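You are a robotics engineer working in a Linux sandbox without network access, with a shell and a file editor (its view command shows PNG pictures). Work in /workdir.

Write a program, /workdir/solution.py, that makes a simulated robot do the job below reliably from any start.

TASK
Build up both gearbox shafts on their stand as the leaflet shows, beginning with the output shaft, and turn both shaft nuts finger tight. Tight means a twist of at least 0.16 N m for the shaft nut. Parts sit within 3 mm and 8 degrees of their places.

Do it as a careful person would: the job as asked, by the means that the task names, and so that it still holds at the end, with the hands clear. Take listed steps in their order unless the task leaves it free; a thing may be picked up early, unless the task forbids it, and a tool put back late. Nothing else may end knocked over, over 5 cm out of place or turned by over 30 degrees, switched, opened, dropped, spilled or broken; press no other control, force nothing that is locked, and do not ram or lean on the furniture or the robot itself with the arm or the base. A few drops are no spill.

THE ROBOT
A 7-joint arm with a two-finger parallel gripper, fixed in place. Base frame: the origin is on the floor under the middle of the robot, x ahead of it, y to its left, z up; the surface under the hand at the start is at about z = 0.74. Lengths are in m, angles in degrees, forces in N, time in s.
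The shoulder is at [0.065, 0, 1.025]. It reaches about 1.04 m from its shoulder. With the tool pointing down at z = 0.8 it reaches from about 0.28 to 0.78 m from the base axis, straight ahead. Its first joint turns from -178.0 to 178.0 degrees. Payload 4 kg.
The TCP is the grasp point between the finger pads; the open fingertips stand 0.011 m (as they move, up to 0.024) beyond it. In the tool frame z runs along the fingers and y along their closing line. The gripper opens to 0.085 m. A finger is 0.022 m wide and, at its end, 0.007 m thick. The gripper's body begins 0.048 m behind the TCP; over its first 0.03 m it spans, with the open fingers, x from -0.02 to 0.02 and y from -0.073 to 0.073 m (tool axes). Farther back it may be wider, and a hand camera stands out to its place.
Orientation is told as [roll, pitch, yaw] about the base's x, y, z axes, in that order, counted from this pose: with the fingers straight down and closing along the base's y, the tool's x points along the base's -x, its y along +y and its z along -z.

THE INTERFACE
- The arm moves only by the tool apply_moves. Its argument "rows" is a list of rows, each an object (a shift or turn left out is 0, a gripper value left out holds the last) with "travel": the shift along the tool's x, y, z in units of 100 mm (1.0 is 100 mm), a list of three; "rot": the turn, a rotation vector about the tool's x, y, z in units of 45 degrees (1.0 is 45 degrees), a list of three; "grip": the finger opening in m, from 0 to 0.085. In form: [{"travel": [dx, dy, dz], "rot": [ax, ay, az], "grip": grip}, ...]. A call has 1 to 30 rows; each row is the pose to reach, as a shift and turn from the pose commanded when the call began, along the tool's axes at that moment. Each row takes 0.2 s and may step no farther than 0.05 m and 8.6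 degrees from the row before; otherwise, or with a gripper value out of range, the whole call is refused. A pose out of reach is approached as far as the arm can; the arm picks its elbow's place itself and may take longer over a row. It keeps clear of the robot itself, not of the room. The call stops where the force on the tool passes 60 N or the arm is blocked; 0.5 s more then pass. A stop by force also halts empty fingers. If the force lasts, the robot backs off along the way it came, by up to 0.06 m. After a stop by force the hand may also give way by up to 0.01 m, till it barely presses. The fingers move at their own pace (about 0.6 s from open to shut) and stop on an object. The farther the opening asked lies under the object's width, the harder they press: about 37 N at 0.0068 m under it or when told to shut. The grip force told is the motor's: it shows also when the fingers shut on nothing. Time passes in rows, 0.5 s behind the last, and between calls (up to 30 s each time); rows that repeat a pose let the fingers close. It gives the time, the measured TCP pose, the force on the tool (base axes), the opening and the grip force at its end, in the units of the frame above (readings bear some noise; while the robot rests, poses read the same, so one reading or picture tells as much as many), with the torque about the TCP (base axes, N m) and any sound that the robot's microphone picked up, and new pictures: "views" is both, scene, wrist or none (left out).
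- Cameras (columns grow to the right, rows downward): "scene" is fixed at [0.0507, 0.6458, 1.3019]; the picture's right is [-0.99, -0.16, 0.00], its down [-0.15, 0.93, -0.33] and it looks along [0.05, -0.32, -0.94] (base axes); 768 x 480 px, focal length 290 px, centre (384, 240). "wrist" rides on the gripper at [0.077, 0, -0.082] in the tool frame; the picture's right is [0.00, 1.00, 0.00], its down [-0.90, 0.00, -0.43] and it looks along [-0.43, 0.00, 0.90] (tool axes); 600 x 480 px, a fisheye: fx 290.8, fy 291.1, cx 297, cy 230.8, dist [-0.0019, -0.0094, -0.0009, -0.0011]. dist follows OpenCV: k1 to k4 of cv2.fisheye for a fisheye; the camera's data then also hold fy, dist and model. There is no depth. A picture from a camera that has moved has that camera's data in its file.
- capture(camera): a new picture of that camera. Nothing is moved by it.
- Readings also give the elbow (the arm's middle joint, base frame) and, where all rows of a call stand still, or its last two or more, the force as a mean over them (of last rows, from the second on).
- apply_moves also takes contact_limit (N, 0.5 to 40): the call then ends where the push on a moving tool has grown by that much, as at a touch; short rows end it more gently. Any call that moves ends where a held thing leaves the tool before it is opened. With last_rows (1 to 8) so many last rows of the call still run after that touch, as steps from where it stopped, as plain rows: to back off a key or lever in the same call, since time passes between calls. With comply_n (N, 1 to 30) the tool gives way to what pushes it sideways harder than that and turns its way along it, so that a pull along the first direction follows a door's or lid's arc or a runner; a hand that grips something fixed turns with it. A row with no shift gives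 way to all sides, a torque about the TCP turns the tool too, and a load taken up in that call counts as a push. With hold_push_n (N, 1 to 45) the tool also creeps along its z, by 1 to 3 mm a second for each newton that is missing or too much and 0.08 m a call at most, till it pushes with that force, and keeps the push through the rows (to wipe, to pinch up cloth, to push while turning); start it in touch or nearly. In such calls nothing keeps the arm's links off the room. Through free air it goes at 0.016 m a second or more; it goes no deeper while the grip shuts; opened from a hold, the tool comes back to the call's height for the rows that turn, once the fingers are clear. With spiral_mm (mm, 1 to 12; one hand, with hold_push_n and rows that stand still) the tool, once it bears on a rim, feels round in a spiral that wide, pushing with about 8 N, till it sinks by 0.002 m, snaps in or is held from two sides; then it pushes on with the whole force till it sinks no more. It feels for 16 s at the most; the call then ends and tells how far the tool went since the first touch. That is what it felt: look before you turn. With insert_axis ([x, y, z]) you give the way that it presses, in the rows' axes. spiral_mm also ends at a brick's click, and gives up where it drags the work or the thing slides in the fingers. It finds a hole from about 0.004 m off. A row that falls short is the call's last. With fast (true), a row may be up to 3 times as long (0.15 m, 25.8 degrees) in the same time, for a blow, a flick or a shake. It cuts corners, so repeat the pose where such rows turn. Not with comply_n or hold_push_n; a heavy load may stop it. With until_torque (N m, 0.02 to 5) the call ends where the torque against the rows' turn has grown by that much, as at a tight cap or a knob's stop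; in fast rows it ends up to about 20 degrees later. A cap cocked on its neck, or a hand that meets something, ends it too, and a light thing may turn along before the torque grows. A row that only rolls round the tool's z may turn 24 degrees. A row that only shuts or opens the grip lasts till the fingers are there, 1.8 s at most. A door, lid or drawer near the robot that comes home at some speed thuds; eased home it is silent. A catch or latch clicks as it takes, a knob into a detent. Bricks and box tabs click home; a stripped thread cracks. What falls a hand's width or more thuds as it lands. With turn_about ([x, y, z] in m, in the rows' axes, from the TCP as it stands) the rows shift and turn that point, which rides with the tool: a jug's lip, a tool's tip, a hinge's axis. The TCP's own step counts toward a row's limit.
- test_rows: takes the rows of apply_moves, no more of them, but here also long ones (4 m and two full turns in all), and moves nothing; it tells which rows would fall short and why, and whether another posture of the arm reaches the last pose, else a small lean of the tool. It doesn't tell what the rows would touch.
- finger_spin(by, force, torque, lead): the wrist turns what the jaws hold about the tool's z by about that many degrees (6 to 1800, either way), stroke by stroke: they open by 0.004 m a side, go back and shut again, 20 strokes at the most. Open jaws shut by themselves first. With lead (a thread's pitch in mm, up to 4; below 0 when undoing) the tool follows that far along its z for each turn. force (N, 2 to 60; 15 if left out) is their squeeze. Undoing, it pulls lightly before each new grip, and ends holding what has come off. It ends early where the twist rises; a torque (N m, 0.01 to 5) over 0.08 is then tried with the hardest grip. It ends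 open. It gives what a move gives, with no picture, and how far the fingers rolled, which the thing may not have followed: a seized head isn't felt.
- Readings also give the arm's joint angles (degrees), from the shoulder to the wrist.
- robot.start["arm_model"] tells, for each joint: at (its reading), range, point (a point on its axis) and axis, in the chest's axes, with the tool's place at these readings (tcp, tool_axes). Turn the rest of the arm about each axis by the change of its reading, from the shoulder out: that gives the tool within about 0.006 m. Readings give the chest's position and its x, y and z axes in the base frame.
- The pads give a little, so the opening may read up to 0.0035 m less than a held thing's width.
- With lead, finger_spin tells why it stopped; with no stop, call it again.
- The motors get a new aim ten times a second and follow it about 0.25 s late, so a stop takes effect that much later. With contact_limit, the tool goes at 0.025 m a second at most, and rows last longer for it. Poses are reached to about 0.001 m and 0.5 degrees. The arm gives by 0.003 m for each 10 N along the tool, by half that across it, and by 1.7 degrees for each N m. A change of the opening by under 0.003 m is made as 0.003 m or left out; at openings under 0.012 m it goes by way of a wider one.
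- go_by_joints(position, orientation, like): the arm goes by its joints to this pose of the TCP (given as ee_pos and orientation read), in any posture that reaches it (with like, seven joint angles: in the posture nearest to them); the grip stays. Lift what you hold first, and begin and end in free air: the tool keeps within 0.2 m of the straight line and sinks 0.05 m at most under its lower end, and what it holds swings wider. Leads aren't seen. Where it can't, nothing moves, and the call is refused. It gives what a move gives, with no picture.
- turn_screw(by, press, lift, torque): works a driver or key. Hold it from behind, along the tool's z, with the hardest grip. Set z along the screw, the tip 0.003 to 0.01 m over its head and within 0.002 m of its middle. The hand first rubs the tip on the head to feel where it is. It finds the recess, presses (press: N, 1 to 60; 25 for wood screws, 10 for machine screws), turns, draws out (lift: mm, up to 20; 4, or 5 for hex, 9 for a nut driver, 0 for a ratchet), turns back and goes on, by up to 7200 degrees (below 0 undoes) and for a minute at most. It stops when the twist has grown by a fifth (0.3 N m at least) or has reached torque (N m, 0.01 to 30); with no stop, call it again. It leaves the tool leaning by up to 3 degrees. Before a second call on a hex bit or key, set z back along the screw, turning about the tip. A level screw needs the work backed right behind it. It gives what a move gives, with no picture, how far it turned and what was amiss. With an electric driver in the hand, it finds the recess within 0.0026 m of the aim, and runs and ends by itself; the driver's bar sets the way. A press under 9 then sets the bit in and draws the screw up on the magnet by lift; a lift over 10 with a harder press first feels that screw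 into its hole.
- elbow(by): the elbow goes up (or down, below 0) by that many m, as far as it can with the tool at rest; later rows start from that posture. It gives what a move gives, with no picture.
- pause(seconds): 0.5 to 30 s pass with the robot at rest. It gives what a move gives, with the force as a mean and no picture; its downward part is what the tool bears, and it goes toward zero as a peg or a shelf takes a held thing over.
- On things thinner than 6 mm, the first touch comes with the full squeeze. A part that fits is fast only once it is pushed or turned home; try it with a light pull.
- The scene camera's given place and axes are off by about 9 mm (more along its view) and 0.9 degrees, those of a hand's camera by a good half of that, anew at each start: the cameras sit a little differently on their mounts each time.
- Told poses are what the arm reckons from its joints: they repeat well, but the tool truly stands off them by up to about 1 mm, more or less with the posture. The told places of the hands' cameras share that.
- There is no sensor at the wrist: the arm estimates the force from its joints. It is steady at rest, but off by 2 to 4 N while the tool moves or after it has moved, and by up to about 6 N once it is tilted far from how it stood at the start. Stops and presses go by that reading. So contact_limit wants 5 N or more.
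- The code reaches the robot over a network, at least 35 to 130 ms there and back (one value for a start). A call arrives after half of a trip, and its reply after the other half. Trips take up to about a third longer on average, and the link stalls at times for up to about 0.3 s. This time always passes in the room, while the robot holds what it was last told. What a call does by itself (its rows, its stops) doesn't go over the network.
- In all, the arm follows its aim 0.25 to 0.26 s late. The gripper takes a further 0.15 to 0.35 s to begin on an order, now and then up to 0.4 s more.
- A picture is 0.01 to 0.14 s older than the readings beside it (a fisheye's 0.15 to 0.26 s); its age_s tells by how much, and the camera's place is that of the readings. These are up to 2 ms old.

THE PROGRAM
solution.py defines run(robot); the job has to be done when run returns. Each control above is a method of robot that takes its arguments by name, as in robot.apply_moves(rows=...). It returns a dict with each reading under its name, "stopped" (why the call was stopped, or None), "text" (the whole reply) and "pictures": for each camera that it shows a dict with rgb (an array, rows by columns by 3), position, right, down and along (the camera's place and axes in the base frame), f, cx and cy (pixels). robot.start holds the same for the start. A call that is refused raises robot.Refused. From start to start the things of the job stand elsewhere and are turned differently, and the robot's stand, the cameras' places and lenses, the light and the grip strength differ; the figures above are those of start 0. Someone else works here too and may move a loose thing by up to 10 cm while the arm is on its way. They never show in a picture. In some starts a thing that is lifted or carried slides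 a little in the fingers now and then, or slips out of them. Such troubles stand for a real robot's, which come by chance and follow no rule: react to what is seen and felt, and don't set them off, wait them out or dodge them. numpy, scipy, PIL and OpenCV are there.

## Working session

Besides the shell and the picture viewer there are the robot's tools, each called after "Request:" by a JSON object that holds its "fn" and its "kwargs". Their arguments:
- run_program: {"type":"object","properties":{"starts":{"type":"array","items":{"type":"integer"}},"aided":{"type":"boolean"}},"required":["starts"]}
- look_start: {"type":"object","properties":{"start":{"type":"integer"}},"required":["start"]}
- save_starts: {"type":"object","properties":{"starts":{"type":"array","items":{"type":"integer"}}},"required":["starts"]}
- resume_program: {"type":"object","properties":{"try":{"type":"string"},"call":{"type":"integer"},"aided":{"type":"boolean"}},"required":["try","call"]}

Start 0 reads:
time_s: 0.0
ee_pos: [0.0643, 0.4555, 1.0524]
orientation: [0.0, 0.0, 0.0]
contact_force: [0.0, 0.0, 0.0]
moment: [0.0, 0.0, 0.0]
grip_width: 0.0851
grip_force: 0.1
joint angles: [89.6, 20.3, 0.5, 80.2, -0.2, 79.4, 90.9]
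elbow: [0.0659, 0.1459, 1.419]
chest position: [0.0001, 0.0002, 1.0249]
chest axes: [[1.0, 0.0002, 0.0], [-0.0002, 1.0, 0.0], [0.0, 0.0, 1.0]]
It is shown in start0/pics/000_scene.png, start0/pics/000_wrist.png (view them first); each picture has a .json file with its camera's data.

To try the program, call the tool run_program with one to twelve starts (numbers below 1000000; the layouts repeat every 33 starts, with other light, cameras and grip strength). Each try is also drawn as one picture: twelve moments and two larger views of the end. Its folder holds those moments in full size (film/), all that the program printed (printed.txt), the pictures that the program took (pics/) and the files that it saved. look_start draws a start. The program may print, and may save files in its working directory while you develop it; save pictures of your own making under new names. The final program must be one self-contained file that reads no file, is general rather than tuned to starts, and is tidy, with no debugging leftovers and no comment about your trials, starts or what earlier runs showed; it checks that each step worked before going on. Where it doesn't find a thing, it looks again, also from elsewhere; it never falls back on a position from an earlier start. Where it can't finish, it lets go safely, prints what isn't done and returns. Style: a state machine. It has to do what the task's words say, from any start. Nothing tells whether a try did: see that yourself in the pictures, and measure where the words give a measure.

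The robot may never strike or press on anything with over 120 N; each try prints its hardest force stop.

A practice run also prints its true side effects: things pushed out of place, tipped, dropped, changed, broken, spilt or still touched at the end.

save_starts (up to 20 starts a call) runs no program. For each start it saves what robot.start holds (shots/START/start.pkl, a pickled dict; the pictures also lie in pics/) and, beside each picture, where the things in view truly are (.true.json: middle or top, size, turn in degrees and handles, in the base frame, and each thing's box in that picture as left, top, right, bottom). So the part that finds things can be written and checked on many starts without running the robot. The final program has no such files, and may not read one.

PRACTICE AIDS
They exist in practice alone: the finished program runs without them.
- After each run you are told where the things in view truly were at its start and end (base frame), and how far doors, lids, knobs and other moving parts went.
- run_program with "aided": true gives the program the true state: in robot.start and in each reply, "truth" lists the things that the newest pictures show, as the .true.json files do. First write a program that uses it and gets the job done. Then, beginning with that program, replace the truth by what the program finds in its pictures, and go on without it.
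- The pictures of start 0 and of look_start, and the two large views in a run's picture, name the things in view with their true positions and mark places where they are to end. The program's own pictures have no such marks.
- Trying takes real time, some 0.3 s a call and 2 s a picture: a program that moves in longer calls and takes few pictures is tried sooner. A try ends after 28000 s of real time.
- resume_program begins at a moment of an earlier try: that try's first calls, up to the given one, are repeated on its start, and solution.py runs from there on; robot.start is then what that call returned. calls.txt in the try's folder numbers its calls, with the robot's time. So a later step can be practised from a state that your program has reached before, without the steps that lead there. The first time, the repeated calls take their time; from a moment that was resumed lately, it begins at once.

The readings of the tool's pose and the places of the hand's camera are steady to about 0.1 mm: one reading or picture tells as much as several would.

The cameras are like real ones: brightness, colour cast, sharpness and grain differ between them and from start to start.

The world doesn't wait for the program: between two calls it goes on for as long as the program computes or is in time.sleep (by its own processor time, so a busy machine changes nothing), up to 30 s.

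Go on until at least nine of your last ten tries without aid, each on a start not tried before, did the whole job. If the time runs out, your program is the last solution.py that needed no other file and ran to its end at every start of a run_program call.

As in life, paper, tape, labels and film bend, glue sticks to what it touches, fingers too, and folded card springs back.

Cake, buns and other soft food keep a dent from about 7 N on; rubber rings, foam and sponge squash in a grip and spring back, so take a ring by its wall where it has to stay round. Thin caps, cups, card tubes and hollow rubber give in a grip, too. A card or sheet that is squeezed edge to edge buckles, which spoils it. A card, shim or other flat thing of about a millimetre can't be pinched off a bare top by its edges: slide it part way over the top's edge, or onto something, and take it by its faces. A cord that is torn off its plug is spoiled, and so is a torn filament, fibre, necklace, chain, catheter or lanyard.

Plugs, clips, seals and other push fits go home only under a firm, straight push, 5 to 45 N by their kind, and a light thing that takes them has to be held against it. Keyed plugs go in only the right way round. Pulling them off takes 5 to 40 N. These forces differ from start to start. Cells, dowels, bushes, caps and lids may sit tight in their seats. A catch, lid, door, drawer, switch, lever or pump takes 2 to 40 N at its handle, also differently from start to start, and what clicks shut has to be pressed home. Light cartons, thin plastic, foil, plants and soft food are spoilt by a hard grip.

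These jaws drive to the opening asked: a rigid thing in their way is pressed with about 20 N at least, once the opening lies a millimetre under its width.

```bash
cd /workdir; ls -laR . | head -50; cat start0/pics/*.json; nproc; free -g; python3 -c "import cv2, scipy, numpy; print(cv2.__version__, scipy.__version__, numpy.__version__)"; pip list 2>/dev/null
```

```text
.:
total 16
drwxr-xr-x  4 agent agent 4096 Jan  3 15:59 .
drwxr-xr-x 22 root  root  4096 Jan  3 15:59 ..
drwxr-xr-x  2 agent agent 4096 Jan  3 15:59 pics
drwxr-xr-x  3 agent agent 4096 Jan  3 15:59 start0

./pics:
total 8
drwxr-xr-x 2 agent agent 4096 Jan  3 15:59 .
drwxr-xr-x 4 agent agent 4096 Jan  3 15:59 ..

./start0:
total 12
drwxr-xr-x 3 agent agent 4096 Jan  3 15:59 .
drwxr-xr-x 4 agent agent 4096 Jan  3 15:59 ..
drwxr-xr-x 2 agent agent 4096 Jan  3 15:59 pics

./start0/pics:
total 908
drwxr-xr-x 2 agent agent   4096 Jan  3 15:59 .
drwxr-xr-x 3 agent agent   4096 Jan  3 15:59 ..
-rw-r--r-- 1 agent agent    194 Jan  1  1970 000_scene.json
-rw-r--r-- 1 agent agent 512233 Jan  1  1970 000_scene.png
-rw-r--r-- 1 agent agent    275 Jan  1  1970 000_wrist.json
-rw-r--r-- 1 agent agent 394650 Jan  1  1970 000_wrist.png
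{"position": [0.0507, 0.6458, 1.3019], "right": [-0.9879, -0.1554, 0.0], "down": [-0.1468, 0.9336, -0.327], "along": [0.0508, -0.323, -0.945], "f": 289.9, "cx": 384.0, "cy": 240.0, "age_s": 0.1}{"position": [-0.0119, 0.4557, 1.1347], "right": [0.0002, 1.0, 0.0018], "down": [0.9021, -0.0009, 0.4316], "along": [0.4316, 0.0016, -0.9021], "f": 290.8, "cx": 297.0, "cy": 230.8, "fy": 291.1, "dist": [-0.0019, -0.0094, -0.0009, -0.0011], "model": "fisheye", "age_s": 0.216}2
               total        used        free      shared  buff/cache   available
Mem:               3           0           3           0           0           3
Swap:              0           0           0
4.12.0 1.16.1 2.3.5
```

View /workdir/start0/pics/000_scene.png

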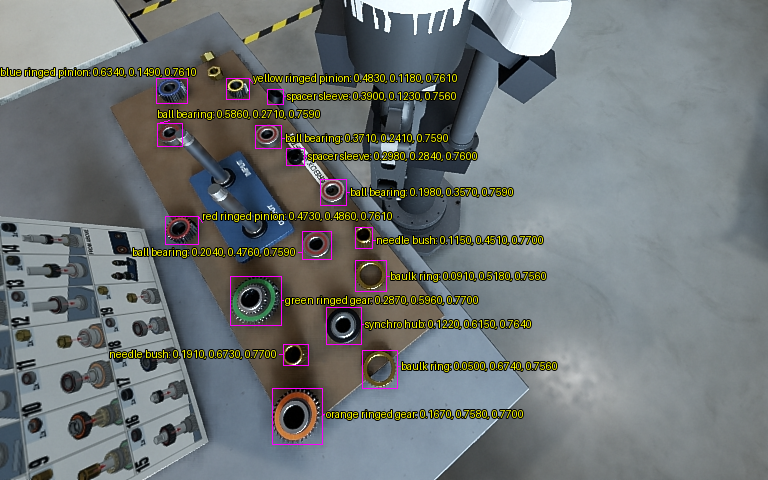

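View /workdir/start0/pics/000_wrist.png

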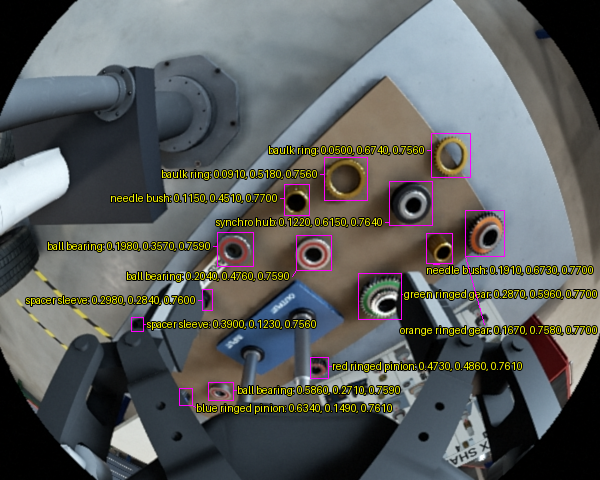

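Request:
{"fn": "save_starts", "kwargs": {"starts": [0,1,2,3,4,5,6,7,8,9,10,11,12,13,14,15,16,17,18,19]}}

```text
shots/0: start.pkl, pics/000_scene.true.json, pics/000_wrist.true.json
shots/1: start.pkl, pics/000_scene.true.json, pics/000_wrist.true.json
shots/2: start.pkl, pics/000_scene.true.json, pics/000_wrist.true.json
shots/3: start.pkl, pics/000_scene.true.json, pics/000_wrist.true.json
shots/4: start.pkl, pics/000_scene.true.json, pics/000_wrist.true.json
shots/5: start.pkl, pics/000_scene.true.json, pics/000_wrist.true.json
shots/6: start.pkl, pics/000_scene.true.json, pics/000_wrist.true.json
shots/7: start.pkl, pics/000_scene.true.json, pics/000_wrist.true.json
shots/8: start.pkl, pics/000_scene.true.json, pics/000_wrist.true.json
shots/9: start.pkl, pics/000_scene.true.json, pics/000_wrist.true.json
shots/10: start.pkl, pics/000_scene.true.json, pics/000_wrist.true.json
shots/11: start.pkl, pics/000_scene.true.json, pics/000_wrist.true.json
shots/12: start.pkl, pics/000_scene.true.json, pics/000_wrist.true.json
shots/13: start.pkl, pics/000_scene.true.json, pics/000_wrist.true.json
shots/14: start.pkl, pics/000_scene.true.json, pics/000_wrist.true.json
shots/15: start.pkl, pics/000_scene.true.json, pics/000_wrist.true.json
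shots/16: start.pkl, pics/000_scene.true.json, pics/000_wrist.true.json
shots/17: start.pkl, pics/000_scene.true.json, pics/000_wrist.true.json
shots/18: start.pkl, pics/000_scene.true.json, pics/000_wrist.true.json
shots/19: start.pkl, pics/000_scene.true.json, pics/000_wrist.true.json
```

Request:
{"fn": "look_start", "kwargs": {"start": 1}}

```text
time_s: 0.0
ee_pos: [0.4471, -0.1071, 1.0496]
orientation: [0.0, 0.0, 0.0]
contact_force: [0.0, 0.0, 0.0]
moment: [0.0, 0.0, 0.0]
grip_width: 0.0851
grip_force: 0.0
joint angles: [7.3, 13.8, 29.7, 91.4, -7.0, 76.6, -156.7]
elbow: [0.164, 0.0069, 1.433]
chest position: [0.0001, -0.0001, 1.0248]
chest axes: [[1.0, 0.0005, 0.0], [-0.0005, 1.0, 0.0], [0.0, 0.0, 1.0]]
pictures: runs/002_start1/pics/000_scene.png, runs/002_start1/pics/000_wrist.png
```

```bash
cd /workdir; ls -R shots/0 runs; cat shots/0/pics/000_scene.true.json; echo; cat shots/0/pics/000_wrist.true.json; python3 -c "
import pickle
d=pickle.load(open('shots/0/start.pkl','rb'))
for k,v in d.items():
    if k=='pictures':
        for c,p in v.items(): print(c,{a:(b if a!='rgb' else b.shape) for a,b in p.items()})
    else: print(k,repr(v))
"
```

```text
runs:
002_start1

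runs/002_start1:
pics

runs/002_start1/pics:
000_scene.json
000_scene.png
000_wrist.json
000_wrist.png

shots/0:
pics
start.pkl

shots/0/pics:
000_scene.json
000_scene.png
000_scene.true.json
000_wrist.json
000_wrist.png
000_wrist.true.json
{"time_s": 0.0, "things": [{"name": "ball bearing", "centre": [0.198, 0.357, 0.759], "size": [0.052, 0.052, 0.015], "yaw": -15.0, "tilt": 0, "foot_top_z": [0.752, 0.767], "box": [320, 179, 346, 205]}, {"name": "needle bush", "centre": [0.115, 0.451, 0.77], "size": [0.032, 0.032, 0.036], "yaw": 41.0, "tilt": 0, "foot_top_z": [0.752, 0.788], "box": [355, 227, 372, 248]}, {"name": "green ringed gear", "centre": [0.287, 0.596, 0.77], "size": [0.084, 0.084, 0.036], "yaw": -44.0, "tilt": 0, "foot_top_z": [0.752, 0.788], "box": [230, 276, 281, 325]}, {"name": "baulk ring", "centre": [0.05, 0.674, 0.756], "size": [0.057, 0.057, 0.009], "yaw": 73.0, "tilt": 0, "foot_top_z": [0.752, 0.761], "box": [362, 350, 397, 388]}, {"name": "synchro hub", "centre": [0.122, 0.615, 0.764], "size": [0.06, 0.06, 0.024], "yaw": 20.0, "tilt": 0, "foot_top_z": [0.752, 0.776], "box": [326, 307, 361, 344]}, {"name": "baulk ring", "centre": [0.091, 0.518, 0.756], "size": [0.057, 0.057, 0.009], "yaw": -58.0, "tilt": 0, "foot_top_z": [0.752, 0.761], "box": [355, 260, 386, 291]}, {"name": "needle bush", "centre": [0.191, 0.673, 0.77], "size": [0.032, 0.032, 0.036], "yaw": -49.0, "tilt": 0, "foot_top_z": [0.752, 0.788], "box": [283, 344, 308, 365]}, {"name": "orange ringed gear", "centre": [0.167, 0.758, 0.77], "size": [0.074, 0.074, 0.036], "yaw": -149.0, "tilt": 0, "foot_top_z": [0.752, 0.788], "box": [272, 388, 322, 444]}, {"name": "ball bearing", "centre": [0.204, 0.476, 0.759], "size": [0.052, 0.052, 0.015], "yaw": -27.0, "tilt": 0, "foot_top_z": [0.752, 0.767], "box":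 [302, 231, 331, 259]}, {"name": "ball bearing", "centre": [0.371, 0.241, 0.759], "size": [0.052, 0.052, 0.015], "yaw": 41.0, "tilt": 0, "foot_top_z": [0.752, 0.767], "box": [255, 125, 281, 148]}, {"name": "yellow ringed pinion", "centre": [0.483, 0.118, 0.761], "size": [0.045, 0.045, 0.018], "yaw": -41.0, "tilt": 0, "foot_top_z": [0.752, 0.77], "box": [226, 78, 249, 99]}, {"name": "spacer sleeve", "centre": [0.39, 0.123, 0.756], "size": [0.034, 0.034, 0.016], "yaw": 87.0, "tilt": 32, "foot_top_z": [0.736, 0.775], "box": [267, 89, 283, 104]}, {"name": "red ringed pinion", "centre": [0.473, 0.486, 0.761], "size": [0.052, 0.052, 0.018], "yaw": 154.0, "tilt": 0, "foot_top_z": [0.752, 0.77], "box": [165, 216, 198, 244]}, {"name": "spacer sleeve", "centre": [0.298, 0.284, 0.76], "size": [0.034, 0.034, 0.016], "yaw": 99.0, "tilt": 0, "foot_top_z": [0.752, 0.768], "box": [286, 148, 304, 165]}, {"name": "blue ringed pinion", "centre": [0.634, 0.149, 0.761], "size": [0.059, 0.059, 0.018], "yaw": -155.0, "tilt": 0, "foot_top_z": [0.752, 0.77], "box": [156, 78, 187, 103]}, {"name": "ball bearing", "centre": [0.586, 0.271, 0.759], "size": [0.052, 0.052, 0.015], "yaw": 72.0, "tilt": 0, "foot_top_z": [0.752, 0.767], "box": [157, 123, 182, 146]}]}
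{"time_s": 0.0, "things": [{"name": "ball bearing", "centre": [0.198, 0.357, 0.759], "size": [0.052, 0.052, 0.015], "yaw": -15.0, "tilt": 0, "foot_top_z": [0.752, 0.767], "box": [217, 232, 253, 266]}, {"name": "needle bush", "centre": [0.115, 0.451, 0.77], "size": [0.032, 0.032, 0.036], "yaw": 41.0, "tilt": 0, "foot_top_z": [0.752, 0.788], "box": [284, 184, 309, 215]}, {"name": "green ringed gear", "centre": [0.287, 0.596, 0.77], "size": [0.084, 0.084, 0.036], "yaw": -44.0, "tilt": 0, "foot_top_z": [0.752, 0.788], "box": [358, 273, 401, 319]}, {"name": "baulk ring", "centre": [0.05, 0.674, 0.756], "size": [0.057, 0.057, 0.009], "yaw": 73.0, "tilt": 0, "foot_top_z": [0.752, 0.761], "box": [431, 133, 470, 177]}, {"name": "synchro hub", "centre": [0.122, 0.615, 0.764], "size": [0.06, 0.06, 0.024], "yaw": 20.0, "tilt": 0, "foot_top_z": [0.752, 0.776], "box": [389, 181, 432, 225]}, {"name": "baulk ring", "centre": [0.091, 0.518, 0.756], "size": [0.057, 0.057, 0.009], "yaw": -58.0, "tilt": 0, "foot_top_z": [0.752, 0.761], "box": [324, 157, 367, 200]}, {"name": "needle bush", "centre": [0.191, 0.673, 0.77], "size": [0.032, 0.032, 0.036], "yaw": -49.0, "tilt": 0, "foot_top_z": [0.752, 0.788], "box": [426, 233, 452, 263]}, {"name": "orange ringed gear", "centre": [0.167, 0.758, 0.77], "size": [0.074, 0.074, 0.036], "yaw": -149.0, "tilt": 0, "foot_top_z": [0.752, 0.788], "box": [465, 210, 504, 256]}, {"name": "ball bearing", "centre": [0.204, 0.476, 0.759], "size": [0.052, 0.052, 0.015], "yaw": -27.0, "tilt": 0, "foot_top_z": [0.752, 0.767], "box": [296, 235, 331, 270]}, {"name": "ball bearing", "centre": [0.371, 0.241, 0.759], "size": [0.052, 0.052, 0.015], "yaw": 41.0, "tilt": 0, "foot_top_z": [0.752, 0.767]}, {"name": "yellow ringed pinion", "centre": [0.483, 0.118, 0.761], "size":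 [0.045, 0.045, 0.018], "yaw": -41.0, "tilt": 0, "foot_top_z": [0.752, 0.77]}, {"name": "spacer sleeve", "centre": [0.39, 0.123, 0.756], "size": [0.034, 0.034, 0.016], "yaw": 87.0, "tilt": 32, "foot_top_z": [0.736, 0.775], "box": [131, 317, 143, 331]}, {"name": "red ringed pinion", "centre": [0.473, 0.486, 0.761], "size": [0.052, 0.052, 0.018], "yaw": 154.0, "tilt": 0, "foot_top_z": [0.752, 0.77], "box": [310, 357, 328, 378]}, {"name": "spacer sleeve", "centre": [0.298, 0.284, 0.76], "size": [0.034, 0.034, 0.016], "yaw": 99.0, "tilt": 0, "foot_top_z": [0.752, 0.768], "box": [202, 289, 212, 310]}, {"name": "blue ringed pinion", "centre": [0.634, 0.149, 0.761], "size": [0.059, 0.059, 0.018], "yaw": -155.0, "tilt": 0, "foot_top_z": [0.752, 0.77], "box": [179, 388, 192, 405]}, {"name": "ball bearing", "centre": [0.586, 0.271, 0.759], "size": [0.052, 0.052, 0.015], "yaw": 72.0, "tilt": 0, "foot_top_z": [0.752, 0.767], "box": [208, 382, 233, 400]}]}stopped None
text 'time_s: 0.0\nee_pos: [0.0643, 0.4555, 1.0524]\norientation: [0.0, 0.0, 0.0]\ncontact_force: [0.0, 0.0, 0.0]\nmoment: [0.0, 0.0, 0.0]\ngrip_width: 0.0851\ngrip_force: 0.1\njoint angles: [89.6, 20.3, 0.5, 80.2, -0.2, 79.4, 90.9]\nelbow: [0.0659, 0.1459, 1.419]\nchest position: [0.0001, 0.0002, 1.0249]\nchest axes: [[1.0, 0.0002, 0.0], [-0.0002, 1.0, 0.0], [0.0, 0.0, 1.0]]'
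time_s 0.0
ee_pos [0.0643, 0.4555, 1.0524]
orientation [0.0, 0.0, 0.0]
contact_force [0.0, 0.0, 0.0]
moment [0.0, 0.0, 0.0]
grip_width 0.0851
grip_force 0.1
joint angles [89.6, 20.3, 0.5, 80.2, -0.2, 79.4, 90.9]
elbow [0.0659, 0.1459, 1.419]
chest position [0.0001, 0.0002, 1.0249]
chest axes [[1.0, 0.0002, 0.0], [-0.0002, 1.0, 0.0], [0.0, 0.0, 1.0]]
scene {'position': array([0.0507, 0.6458, 1.3019]), 'right': array([-0.9879, -0.1554,  0.    ]), 'down': array([-0.1468,  0.9336, -0.327 ]), 'along': array([ 0.0508, -0.323 , -0.945 ]), 'f': 289.9, 'cx': 384.0, 'cy': 240.0, 'age_s': 0.1, 'rgb': (480, 768, 3)}
wrist {'position': array([-0.0119,  0.4557,  1.1347]), 'right': array([2.0e-04, 1.0e+00, 1.8e-03]), 'down': array([ 9.021e-01, -9.000e-04,  4.316e-01]), 'along': array([ 0.4316,  0.0016, -0.9021]), 'f': 290.8, 'cx': 297.0, 'cy': 230.8, 'fy': 291.1, 'dist': array([-0.0019, -0.0094, -0.0009, -0.0011]), 'model': 'fisheye', 'age_s': 0.216, 'rgb': (480, 600, 3)}
arm_model {'at': [89.6, 20.31, 0.49, 80.22, -0.18, 79.43, 90.9], 'range': [[-175.0, 175.0], [-126.0, 126.0], [-175.0, 175.0], [2.0, 145.0], [-175.0, 175.0], [-117.0, 117.0], [-175.0, 175.0]], 'point': [[0.06, 0.0, -0.1284], [0.0654, 0.0, 0.0], [0.0723, 0.0729, 0.1973], [0.0664, 0.1461, 0.3946], [0.0632, 0.3511, 0.3565], [0.0646, 0.4552, 0.3371], [0.0644, 0.4553, 0.1697]], 'axis': [[0.0, 0.0, 1.0], [-1.0, 0.007, 0.0], [-0.0024, -0.3471, -0.9378], [-0.9999, 0.0149, -0.003], [-0.0152, -0.983, 0.1827], [-0.9999, 0.0155, 0.0002], [0.0002, -0.0006, 1.0]], 'slides': [False, False, False, False, False, False, False], 'tcp': [0.0644, 0.4554, 0.0276], 'tool_axes': [[-1.0, -0.0001, 0.0002], [-0.0001, 1.0, 0.0006], [-0.0002, 0.0006, -1.0]]}
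```

View /workdir/runs/002_start1/pics/000_scene.png

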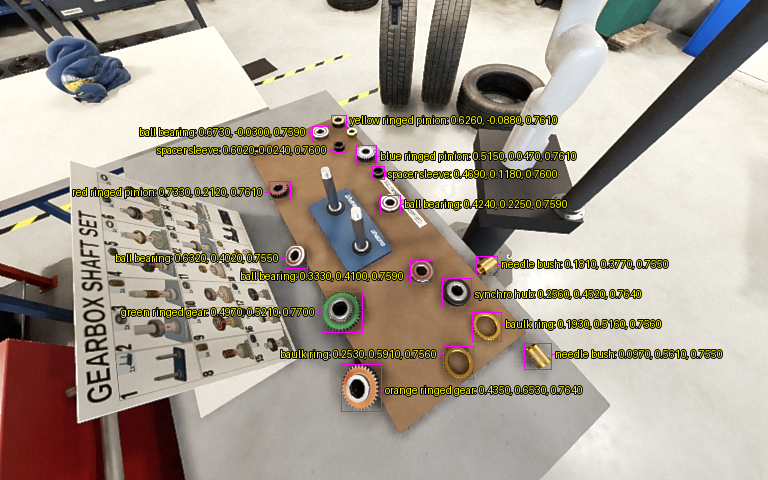

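View /workdir/runs/002_start1/pics/000_wrist.png

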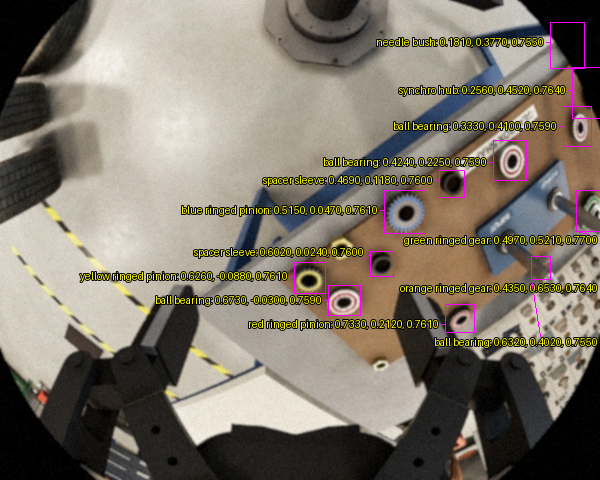

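Request:
{"fn": "save_starts", "kwargs": {"starts": [20,21,22,23,24,25,26,27,28,29,30,31,32]}}

```text
shots/20: start.pkl, pics/000_scene.true.json, pics/000_wrist.true.json
shots/21: start.pkl, pics/000_scene.true.json, pics/000_wrist.true.json
shots/22: start.pkl, pics/000_scene.true.json, pics/000_wrist.true.json
shots/23: start.pkl, pics/000_scene.true.json, pics/000_wrist.true.json
shots/24: start.pkl, pics/000_scene.true.json, pics/000_wrist.true.json
shots/25: start.pkl, pics/000_scene.true.json, pics/000_wrist.true.json
shots/26: start.pkl, pics/000_scene.true.json, pics/000_wrist.true.json
shots/27: start.pkl, pics/000_scene.true.json, pics/000_wrist.true.json
shots/28: start.pkl, pics/000_scene.true.json, pics/000_wrist.true.json
shots/29: start.pkl, pics/000_scene.true.json, pics/000_wrist.true.json
shots/30: start.pkl, pics/000_scene.true.json, pics/000_wrist.true.json
shots/31: start.pkl, pics/000_scene.true.json, pics/000_wrist.true.json
shots/32: start.pkl, pics/000_scene.true.json, pics/000_wrist.true.json
```

```bash
cd /workdir; cat > stats.py <<'E'
import json,pickle,numpy as np
for s in range(33):
    d=pickle.load(open(f'shots/{s}/start.pkl','rb'))
    T={}
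    for c in ('scene','wrist'):
        for t in json.load(open(f'shots/{s}/pics/000_{c}.true.json'))['things']:
            T[(t['name'],tuple(t['centre']))]=t
    print('start',s,'ee',d['ee_pos'],d['orientation'],'n',len(T),'scene',d['pictures']['scene']['position'],d['pictures']['scene']['f'], 'j',d['joint angles'])
    for t in T.values():
        if t['tilt']!=0 or abs(t['foot_top_z'][0]-0.752)>0.001: print('    ',t['name'],t['centre'],t['size'],t['tilt'],t['foot_top_z'])
E
python3 stats.py
```

```text
start 0 ee [0.0643, 0.4555, 1.0524] [0.0, 0.0, 0.0] n 16 scene [0.0507 0.6458 1.3019] 289.9 j [89.6, 20.3, 0.5, 80.2, -0.2, 79.4, 90.9]
     spacer sleeve [0.39, 0.123, 0.756] [0.034, 0.034, 0.016] 32 [0.736, 0.775]
start 1 ee [0.4471, -0.1071, 1.0496] [0.0, 0.0, 0.0] n 16 scene [0.4007 0.6439 1.3024] 257.4 j [7.3, 13.8, 29.7, 91.4, -7.0, 76.6, -156.7]
     needle bush [0.181, 0.377, 0.755] [0.032, 0.032, 0.036] 91 [0.736, 0.775]
     needle bush [0.097, 0.561, 0.755] [0.032, 0.032, 0.036] 90 [0.733, 0.777]
     orange ringed gear [0.435, 0.653, 0.764] [0.074, 0.074, 0.036] 22 [0.727, 0.8]
     ball bearing [0.632, 0.402, 0.755] [0.052, 0.052, 0.015] 18 [0.737, 0.773]
start 2 ee [0.4571, 0.0506, 1.095] [0.0, 0.0, 0.0] n 16 scene [0.0517 0.6432 1.4633] 301.2 j [-41.3, 36.0, -89.3, 82.2, 36.2, 95.9, 136.5]
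     baulk ring [0.062, 0.483, 0.756] [0.057, 0.057, 0.009] 25 [0.739, 0.773]
     needle bush [0.525, 0.555, 0.756] [0.032, 0.032, 0.036] 90 [0.739, 0.773]
     ball bearing [0.85, 0.165, 0.756] [0.052, 0.052, 0.015] 20 [0.736, 0.775]
     blue ringed pinion [0.632, 0.407, 0.76] [0.059, 0.059, 0.018] 23 [0.739, 0.781]
start 3 ee [0.4769, 0.0871, 1.0147] [0.0, -0.1, 0.0] n 16 scene [0.0587 0.4983 1.2993] 358.6 j [-23.4, 26.1, -52.6, 89.8, 21.3, 74.7, 148.0]
     ball bearing [0.295, 0.085, 0.758] [0.052, 0.052, 0.015] 26 [0.739, 0.777]
     yellow ringed pinion [0.333, -0.175, 0.758] [0.045, 0.045, 0.018] 28 [0.738, 0.779]
     red ringed pinion [0.637, -0.022, 0.758] [0.052, 0.052, 0.018] 23 [0.737, 0.779]
start 4 ee [0.1634, 0.3393, 1.0899] [0.0, 0.0, 0.0] n 16 scene [0.3974 0.4975 1.4557] 310.5 j [72.4, 5.9, -0.5, 92.1, 0.1, 81.9, 107.1]
     ball bearing [0.164, 0.493, 0.758] [0.052, 0.052, 0.015] 26 [0.736, 0.78]
     baulk ring [0.434, 0.7, 0.752] [0.057, 0.057, 0.009] 16 [0.738, 0.766]
     needle bush [0.174, 0.729, 0.756] [0.032, 0.032, 0.036] 90 [0.735, 0.777]
     orange ringed gear [0.358, 0.803, 0.763] [0.074, 0.074, 0.036] 20 [0.728, 0.798]
     yellow ringed pinion [0.454, 0.131, 0.758] [0.045, 0.045, 0.018] 28 [0.74, 0.777]
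     spacer sleeve [0.823, 0.113, 0.756] [0.034, 0.034, 0.016] 33 [0.737, 0.774]
     red ringed pinion [0.54, 0.025, 0.759] [0.052, 0.052, 0.018] 24 [0.736, 0.781]
     blue ringed pinion [0.367, 0.241, 0.759] [0.059, 0.059, 0.018] 22 [0.736, 0.783]
     ball bearing [0.68, 0.003, 0.758] [0.052, 0.052, 0.015] 26 [0.736, 0.78]
start 5 ee [0.286, 0.4009, 1.0149] [-0.1, 0.0, 0.0] n 16 scene [0.397  0.647  1.3015] 269.8 j [59.8, 22.3, -0.9, 84.4, 0.4, 73.4, 119.3]
     ball bearing [0.358, 0.68, 0.755] [0.052, 0.052, 0.015] 17 [0.737, 0.773]
     needle bush [0.299, 0.77, 0.756] [0.032, 0.032, 0.036] 90 [0.735, 0.776]
     ball bearing [0.231, 0.312, 0.756] [0.052, 0.052, 0.015] 20 [0.737, 0.775]
     spacer sleeve [0.758, 0.08, 0.754] [0.034, 0.034, 0.016] 25 [0.738, 0.77]
     blue ringed pinion [0.813, 0.139, 0.758] [0.059, 0.059, 0.018] 20 [0.737, 0.779]
start 6 ee [0.4574, -0.0491, 1.0614] [0.0, -0.1, -0.1] n 16 scene [0.0582 0.5017 1.3043] 257.4 j [120.1, -44.2, 79.9, 90.7, 43.8, 96.5, 142.0]
     needle bush [0.376, 0.67, 0.755] [0.032, 0.032, 0.036] 90 [0.733, 0.777]
     yellow ringed pinion [0.742, 0.015, 0.757] [0.045, 0.045, 0.018] 23 [0.74, 0.774]
     spacer sleeve [0.77, 0.142, 0.756] [0.034, 0.034, 0.016] 36 [0.737, 0.776]
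start 7 ee [0.2687, 0.3726, 1.0386] [-0.1, 0.1, 0.0] n 16 scene [0.2205 0.6452 1.3017] 265.8 j [59.5, 17.1, -1.5, 87.4, 0.4, 75.5, 119.0]
     needle bush [-0.054, 0.589, 0.755] [0.032, 0.032, 0.036] 90 [0.736, 0.775]
     synchro hub [0.512, 0.486, 0.761] [0.06, 0.06, 0.024] 27 [0.732, 0.789]
     ball bearing [0.419, 0.571, 0.757] [0.052, 0.052, 0.015] 24 [0.737, 0.777]
start 8 ee [0.0876, 0.366, 1.1053] [0.0, 0.0, 0.0] n 16 scene [ 0.3953 -0.6402  1.3073] 347.4 j [83.9, 7.4, -1.9, 87.5, 0.2, 85.1, 94.2]
     spacer sleeve [0.542, 0.423, 0.755] [0.034, 0.034, 0.016] 29 [0.737, 0.774]
     ball bearing [0.667, 0.174, 0.756] [0.052, 0.052, 0.015] 21 [0.74, 0.773]
start 9 ee [0.2673, 0.3623, 1.0774] [0.0, 0.0, 0.0] n 16 scene [ 0.3956 -0.4906  1.3059] 334.2 j [57.7, 14.7, -3.2, 83.5, 0.8, 81.8, 119.1]
     ball bearing [0.421, 0.21, 0.757] [0.052, 0.052, 0.015] 22 [0.736, 0.777]
     needle bush [0.33, 0.748, 0.755] [0.032, 0.032, 0.036] 90 [0.736, 0.775]
     orange ringed gear [0.163, 0.752, 0.764] [0.074, 0.074, 0.036] 26 [0.729, 0.799]
     spacer sleeve [0.696, 0.433, 0.754] [0.034, 0.034, 0.016] 22 [0.738, 0.769]
start 10 ee [0.4781, -0.012, 1.0348] [-0.1, 0.0, 0.0] n 16 scene [0.3988 0.6451 1.3038] 257.4 j [128.0, -46.9, 83.1, 91.4, 46.6, 94.1, 136.3]
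     ball bearing [0.147, 0.504, 0.758] [0.052, 0.052, 0.015] 26 [0.737, 0.778]
     needle bush [0.127, 0.729, 0.755] [0.032, 0.032, 0.036] 90 [0.736, 0.775]
     yellow ringed pinion [0.404, 0.211, 0.758] [0.045, 0.045, 0.018] 25 [0.739, 0.776]
     spacer sleeve [0.768, 0.112, 0.757] [0.034, 0.034, 0.016] 43 [0.735, 0.779]
     blue ringed pinion [0.524, 0.078, 0.759] [0.059, 0.059, 0.018] 20 [0.74, 0.778]
start 11 ee [0.2936, 0.3534, 1.0452] [-0.1, -0.1, 0.0] n 16 scene [0.2203 0.6458 1.4564] 364.2 j [55.1, 16.4, -1.9, 87.3, 0.6, 76.4, 123.0]
     ball bearing [0.459, 0.529, 0.756] [0.052, 0.052, 0.015] 21 [0.737, 0.776]
     baulk ring [-0.021, 0.541, 0.753] [0.057, 0.057, 0.009] 18 [0.737, 0.769]
     needle bush [0.305, 0.695, 0.755] [0.032, 0.032, 0.036] 90 [0.733, 0.777]
     spacer sleeve [0.265, 0.247, 0.755] [0.034, 0.034, 0.016] 29 [0.736, 0.773]
start 12 ee [0.3316, 0.3033, 1.1092] [-0.1, 0.0, 0.1] n 16 scene [0.3966 0.4986 1.4632] 314.1 j [48.6, 12.8, 0.8, 80.1, -0.1, 87.1, 132.3]
     needle bush [0.428, 0.664, 0.762] [0.032, 0.032, 0.036] 22 [0.738, 0.787]
     orange ringed gear [0.357, 0.726, 0.764] [0.074, 0.074, 0.036] 23 [0.73, 0.798]
     ball bearing [0.609, 0.414, 0.758] [0.052, 0.052, 0.015] 26 [0.737, 0.779]
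     yellow ringed pinion [0.614, -0.12, 0.759] [0.045, 0.045, 0.018] 30 [0.735, 0.782]
     spacer sleeve [0.477, 0.045, 0.756] [0.034, 0.034, 0.016] 33 [0.738, 0.774]
     spacer sleeve [0.55, -0.054, 0.754] [0.034, 0.034, 0.016] 25 [0.738, 0.77]
     ball bearing [0.683, 0.337, 0.755] [0.052, 0.052, 0.015] 18 [0.737, 0.773]
start 13 ee [0.4523, -0.0342, 1.097] [0.0, -0.1, 0.0] n 16 scene [0.0518 0.642  1.4642] 319.6 j [121.0, -40.2, 79.6, 86.3, 40.1, 99.5, 143.4]
     baulk ring [0.453, 0.634, 0.755] [0.057, 0.057, 0.009] 23 [0.738, 0.772]
     needle bush [0.741, 0.251, 0.756] [0.032, 0.032, 0.036] 90 [0.735, 0.776]
     ball bearing [0.357, -0.061, 0.758] [0.052, 0.052, 0.015] 25 [0.736, 0.779]
     yellow ringed pinion [0.661, -0.237, 0.757] [0.045, 0.045, 0.018] 22 [0.739, 0.775]
     spacer sleeve [0.405, -0.218, 0.756] [0.034, 0.034, 0.016] 33 [0.736, 0.776]
     blue ringed pinion [0.361, 0.091, 0.758] [0.059, 0.059, 0.018] 18 [0.739, 0.776]
start 14 ee [0.4891, -0.0416, 1.0232] [0.0, -0.1, -0.1] n 16 scene [0.396  0.4967 1.4623] 309.4 j [125.8, -48.8, 84.4, 90.7, 48.6, 93.7, 139.9]
     orange ringed gear [0.266, 0.728, 0.764] [0.074, 0.074, 0.036] 22 [0.729, 0.799]
     ball bearing [0.354, 0.159, 0.755] [0.052, 0.052, 0.015] 19 [0.738, 0.773]
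     ball bearing [0.459, 0.057, 0.756] [0.052, 0.052, 0.015] 21 [0.737, 0.775]
start 15 ee [0.4487, 0.0995, 1.1022] [0.0, 0.0, 0.0] n 16 scene [0.2265 0.6473 1.4579] 257.4 j [-30.8, 25.0, -70.2, 80.9, 23.4, 90.1, 142.5]
     needle bush [0.047, 0.456, 0.758] [0.032, 0.032, 0.036] 0 [0.74, 0.776]
     baulk ring [0.158, 0.605, 0.754] [0.057, 0.057, 0.009] 19 [0.737, 0.77]
     orange ringed gear [0.229, 0.676, 0.764] [0.074, 0.074, 0.036] 23 [0.73, 0.798]
     ball bearing [0.131, 0.372, 0.757] [0.052, 0.052, 0.015] 23 [0.739, 0.775]
     ball bearing [0.283, 0.183, 0.756] [0.052, 0.052, 0.015] 20 [0.74, 0.772]
     spacer sleeve [0.794, 0.107, 0.754] [0.034, 0.034, 0.016] 25 [0.738, 0.771]
     spacer sleeve [0.712, 0.207, 0.754] [0.034, 0.034, 0.016] 24 [0.737, 0.771]
     blue ringed pinion [0.658, 0.258, 0.759] [0.059, 0.059, 0.018] 22 [0.74, 0.779]
start 16 ee [0.445, -0.115, 1.1057] [0.0, 0.0, 0.0] n 16 scene [0.2239 0.5008 1.3034] 257.4 j [-2.0, 12.1, 19.1, 82.3, -3.9, 86.3, -159.0]
     orange ringed gear [0.369, 0.709, 0.764] [0.074, 0.074, 0.036] 23 [0.727, 0.8]
     yellow ringed pinion [0.735, -0.035, 0.756] [0.045, 0.045, 0.018] 19 [0.737, 0.774]
     spacer sleeve [0.804, 0.209, 0.756] [0.034, 0.034, 0.016] 38 [0.735, 0.777]
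start 17 ee [0.284, 0.2472, 1.1197] [0.0, 0.0, 0.0] n 16 scene [0.3999 0.4976 1.461 ] 272.1 j [46.7, 2.7, -0.9, 90.2, 0.0, 87.1, 132.4]
     needle bush [0.386, 0.806, 0.755] [0.032, 0.032, 0.036] 90 [0.736, 0.775]
     orange ringed gear [0.223, 0.815, 0.765] [0.074, 0.074, 0.036] 27 [0.73, 0.8]
     ball bearing [0.288, 0.353, 0.757] [0.052, 0.052, 0.015] 23 [0.735, 0.778]
     yellow ringed pinion [0.442, 0.163, 0.756] [0.045, 0.045, 0.018] 19 [0.738, 0.773]
start 18 ee [0.0181, 0.3756, 1.1095] [-0.1, 0.0, 0.1] n 16 scene [0.0547 0.6478 1.4568] 332.7 j [95.0, 8.9, -1.4, 85.1, 0.2, 86.1, 83.7]
     ball bearing [0.075, 0.695, 0.758] [0.052, 0.052, 0.015] 26 [0.74, 0.776]
     needle bush [-0.107, 0.549, 0.756] [0.032, 0.032, 0.036] 90 [0.734, 0.778]
     needle bush [0.26, 0.711, 0.755] [0.032, 0.032, 0.036] 90 [0.736, 0.775]
     orange ringed gear [0.119, 0.767, 0.764] [0.074, 0.074, 0.036] 22 [0.731, 0.797]
     yellow ringed pinion [0.613, 0.005, 0.756] [0.045, 0.045, 0.018] 20 [0.739, 0.774]
start 19 ee [0.4075, 0.1886, 1.0674] [0.2, 0.1, -0.4] n 16 scene [0.0593 0.4966 1.3003] 361.6 j [-0.6, 15.4, -37.8, 88.0, 9.3, 79.8, 141.8]
     needle bush [0.763, 0.431, 0.755] [0.032, 0.032, 0.036] 90 [0.736, 0.775]
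     orange ringed gear [0.66, 0.541, 0.765] [0.074, 0.074, 0.036] 29 [0.726, 0.803]
     ball bearing [0.745, 0.206, 0.756] [0.052, 0.052, 0.015] 20 [0.739, 0.773]
     spacer sleeve [0.774, -0.304, 0.754] [0.034, 0.034, 0.016] 25 [0.739, 0.77]
     spacer sleeve [0.684, -0.325, 0.755] [0.034, 0.034, 0.016] 28 [0.738, 0.772]
start 20 ee [0.3645, 0.2803, 1.0197] [0.0, 0.0, 0.0] n 16 scene [0.4018 0.6475 1.4616] 343.2 j [36.3, 16.3, -8.1, 92.4, 2.4, 71.4, 135.2]
     baulk ring [0.061, 0.572, 0.755] [0.057, 0.057, 0.009] 23 [0.735, 0.775]
     needle bush [0.397, 0.703, 0.755] [0.032, 0.032, 0.036] 90 [0.736, 0.775]
     orange ringed gear [0.268, 0.771, 0.764] [0.074, 0.074, 0.036] 27 [0.728, 0.801]
     spacer sleeve [0.644, -0.059, 0.754] [0.034, 0.034, 0.016] 25 [0.738, 0.771]
start 21 ee [0.2129, 0.3097, 1.1171] [0.0, -0.1, 0.0] n 16 scene [0.0537 0.6513 1.2823] 257.4 j [63.0, 4.3, -0.6, 88.9, 0.1, 86.7, 116.4]
     ball bearing [0.32, 0.242, 0.758] [0.052, 0.052, 0.015] 26 [0.739, 0.777]
     green ringed gear [0.168, 0.834, 0.764] [0.084, 0.084, 0.036] 18 [0.73, 0.798]
     synchro hub [-0.005, 0.527, 0.759] [0.06, 0.06, 0.024] 22 [0.736, 0.782]
     ball bearing [0.481, 0.554, 0.755] [0.052, 0.052, 0.015] 18 [0.737, 0.774]
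     yellow ringed pinion [0.782, 0.266, 0.759] [0.045, 0.045, 0.018] 31 [0.74, 0.779]
     red ringed pinion [0.553, 0.48, 0.758] [0.052, 0.052, 0.018] 23 [0.737, 0.78]
     spacer sleeve [0.742, 0.308, 0.756] [0.034, 0.034, 0.016] 32 [0.737, 0.774]
     ball bearing [0.528, 0.037, 0.755] [0.052, 0.052, 0.015] 18 [0.739, 0.771]
start 22 ee [0.284, 0.2466, 1.1123] [0.0, 0.0, 0.0] n 16 scene [0.0551 0.6453 1.4628] 377.5 j [47.3, 2.7, -0.3, 91.6, 0.0, 85.8, 132.5]
     ball bearing [0.581, 0.445, 0.755] [0.052, 0.052, 0.015] 17 [0.737, 0.772]
     orange ringed gear [0.291, 0.742, 0.764] [0.074, 0.074, 0.036] 26 [0.73, 0.799]
     spacer sleeve [0.643, 0.363, 0.756] [0.034, 0.034, 0.016] 34 [0.737, 0.775]
start 23 ee [0.4609, -0.2478, 1.0218] [0.0, 0.0, 0.0] n 16 scene [0.2273 0.4934 1.306 ] 380.2 j [-13.7, 24.4, 27.8, 82.0, -11.5, 76.4, -137.9]
     needle bush [0.499, 0.338, 0.755] [0.032, 0.032, 0.036] 90 [0.736, 0.775]
     needle bush [0.736, 0.135, 0.755] [0.032, 0.032, 0.036] 90 [0.736, 0.775]
     orange ringed gear [0.681, 0.309, 0.764] [0.074, 0.074, 0.036] 22 [0.731, 0.797]
start 24 ee [0.5435, 0.0044, 1.0138] [0.0, 0.0, 0.0] n 16 scene [0.2219 0.644  1.4643] 300.0 j [-29.3, 34.4, -52.4, 78.5, 27.0, 80.0, 157.2]
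     baulk ring [0.222, 0.262, 0.756] [0.057, 0.057, 0.009] 24 [0.736, 0.775]
     orange ringed gear [0.303, 0.7, 0.764] [0.074, 0.074, 0.036] 22 [0.728, 0.8]
     yellow ringed pinion [0.564, -0.133, 0.757] [0.045, 0.045, 0.018] 24 [0.739, 0.776]
     spacer sleeve [0.772, 0.125, 0.754] [0.034, 0.034, 0.016] 25 [0.74, 0.769]
start 25 ee [0.4274, 0.169, 1.0235] [0.0, 0.0, 0.0] n 16 scene [0.3982 0.6447 1.462 ] 288.5 j [-3.7, 18.6, -38.1, 92.8, 11.9, 72.8, 143.6]
     baulk ring [0.238, 0.696, 0.753] [0.057, 0.057, 0.009] 19 [0.737, 0.769]
     orange ringed gear [0.419, 0.782, 0.764] [0.074, 0.074, 0.036] 21 [0.728, 0.799]
     ball bearing [0.357, 0.302, 0.757] [0.052, 0.052, 0.015] 23 [0.737, 0.777]
     spacer sleeve [0.556, 0.045, 0.755] [0.034, 0.034, 0.016] 29 [0.738, 0.773]
start 26 ee [0.4554, 0.267, 1.0615] [0.0, 0.0, 0.0] n 16 scene [0.0519 0.6476 1.4616] 257.4 j [23.2, 24.3, -17.0, 73.9, 7.0, 82.8, 140.3]
     baulk ring [0.041, 0.585, 0.756] [0.057, 0.057, 0.009] 24 [0.736, 0.775]
     spacer sleeve [0.625, 0.434, 0.754] [0.034, 0.034, 0.016] 23 [0.738, 0.77]
     blue ringed pinion [0.719, 0.315, 0.759] [0.059, 0.059, 0.018] 21 [0.737, 0.781]
start 27 ee [0.129, 0.4415, 1.0475] [-0.1, 0.1, -0.3] n 16 scene [0.3956 0.4961 1.4621] 271.2 j [77.9, 19.6, -4.2, 82.3, 1.3, 78.3, 97.5]
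     ball bearing [0.037, 0.48, 0.759] [0.052, 0.052, 0.015] 28 [0.739, 0.778]
     baulk ring [0.148, 0.809, 0.755] [0.057, 0.057, 0.009] 23 [0.738, 0.772]
     needle bush [0.345, 0.704, 0.755] [0.032, 0.032, 0.036] 90 [0.736, 0.775]
     orange ringed gear [0.031, 0.836, 0.764] [0.074, 0.074, 0.036] 26 [0.73, 0.799]
     ball bearing [0.53, 0.086, 0.755] [0.052, 0.052, 0.015] 18 [0.737, 0.774]
start 28 ee [0.021, 0.4375, 1.0587] [0.0, 0.0, 0.0] n 16 scene [0.2199 0.5    1.4558] 267.5 j [94.6, 18.0, -0.5, 82.4, 0.1, 79.6, 85.0]
     ball bearing [0.382, 0.575, 0.759] [0.052, 0.052, 0.015] 27 [0.736, 0.781]
     baulk ring [0.008, 0.482, 0.755] [0.057, 0.057, 0.009] 24 [0.739, 0.772]
     ball bearing [0.298, 0.196, 0.757] [0.052, 0.052, 0.015] 23 [0.736, 0.778]
     blue ringed pinion [0.444, 0.52, 0.759] [0.059, 0.059, 0.018] 22 [0.737, 0.78]
start 29 ee [0.2752, 0.3972, 1.0244] [0.1, 0.1, -0.1] n 16 scene [ 0.3959 -0.6411  1.3054] 339.8 j [61.4, 20.7, 0.2, 84.9, -0.2, 74.4, 118.7]
     baulk ring [0.381, 0.553, 0.753] [0.057, 0.057, 0.009] 17 [0.737, 0.769]
     synchro hub [0.678, 0.15, 0.761] [0.06, 0.06, 0.024] 27 [0.735, 0.787]
     ball bearing [0.558, -0.299, 0.756] [0.052, 0.052, 0.015] 20 [0.737, 0.775]
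     spacer sleeve [0.347, -0.026, 0.754] [0.034, 0.034, 0.016] 23 [0.74, 0.768]
start 30 ee [0.0778, 0.4532, 1.0306] [0.0, 0.0, -0.1] n 16 scene [0.3977 0.6469 1.3013] 257.4 j [85.8, 20.8, -2.7, 83.7, 1.0, 75.5, 91.5]
     ball bearing [0.111, 0.514, 0.757] [0.052, 0.052, 0.015] 23 [0.736, 0.778]
     needle bush [0.026, 0.667, 0.755] [0.032, 0.032, 0.036] 90 [0.736, 0.775]
     green ringed gear [0.443, 0.646, 0.767] [0.084, 0.084, 0.036] 21 [0.734, 0.799]
     orange ringed gear [0.275, 0.843, 0.763] [0.074, 0.074, 0.036] 20 [0.733, 0.794]
     ball bearing [0.398, 0.164, 0.756] [0.052, 0.052, 0.015] 21 [0.739, 0.773]
     blue ringed pinion [0.319, 0.26, 0.758] [0.059, 0.059, 0.018] 19 [0.739, 0.777]
start 31 ee [0.506, 0.0285, 1.0288] [0.1, 0.2, -0.1] n 16 scene [0.4036 0.4954 1.2931] 257.4 j [-35.3, 34.6, -67.2, 83.5, 31.6, 82.9, 147.8]
     ball bearing [0.4, 0.524, 0.756] [0.052, 0.052, 0.015] 21 [0.737, 0.776]
     synchro hub [0.733, 0.554, 0.76] [0.06, 0.06, 0.024] 25 [0.733, 0.786]
     spacer sleeve [0.472, -0.29, 0.757] [0.034, 0.034, 0.016] 40 [0.737, 0.776]
     red ringed pinion [0.449, -0.011, 0.759] [0.052, 0.052, 0.018] 26 [0.74, 0.779]
     spacer sleeve [0.806, -0.222, 0.755] [0.034, 0.034, 0.016] 27 [0.739, 0.771]
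start 32 ee [0.4528, 0.3011, 1.0383] [0.1, 0.0, 0.0] n 16 scene [0.0522 0.6436 1.2972] 259.6 j [30.7, 26.7, -10.8, 73.7, 4.8, 80.0, 138.8]
     baulk ring [0.131, 0.383, 0.755] [0.057, 0.057, 0.009] 21 [0.74, 0.77]
     ball bearing [0.317, 0.194, 0.758] [0.052, 0.052, 0.015] 25 [0.738, 0.777]
     red ringed pinion [0.413, 0.086, 0.757] [0.052, 0.052, 0.018] 20 [0.738, 0.777]
     spacer sleeve [0.751, -0.002, 0.756] [0.034, 0.034, 0.016] 34 [0.738, 0.774]
     blue ringed pinion [0.6, 0.38, 0.759] [0.059, 0.059, 0.018] 22 [0.737, 0.781]
     ball bearing [0.754, 0.227, 0.756] [0.052, 0.052, 0.015] 21 [0.736, 0.776]
```

```bash
cd /workdir; python3 -c "
import cv2,numpy as np
for k in range(0,33,6):
    ims=[cv2.imread(f'shots/{s}/pics/000_scene.png') for s in range(k,min(k+6,33))]
    while len(ims)<6: ims.append(ims[0]*0)
    cv2.imwrite(f'pics/sheet{k}.png',np.vstack([np.hstack(ims[i:i+2]) for i in (0,2,4)]))
"
```

```text
(no output)
```

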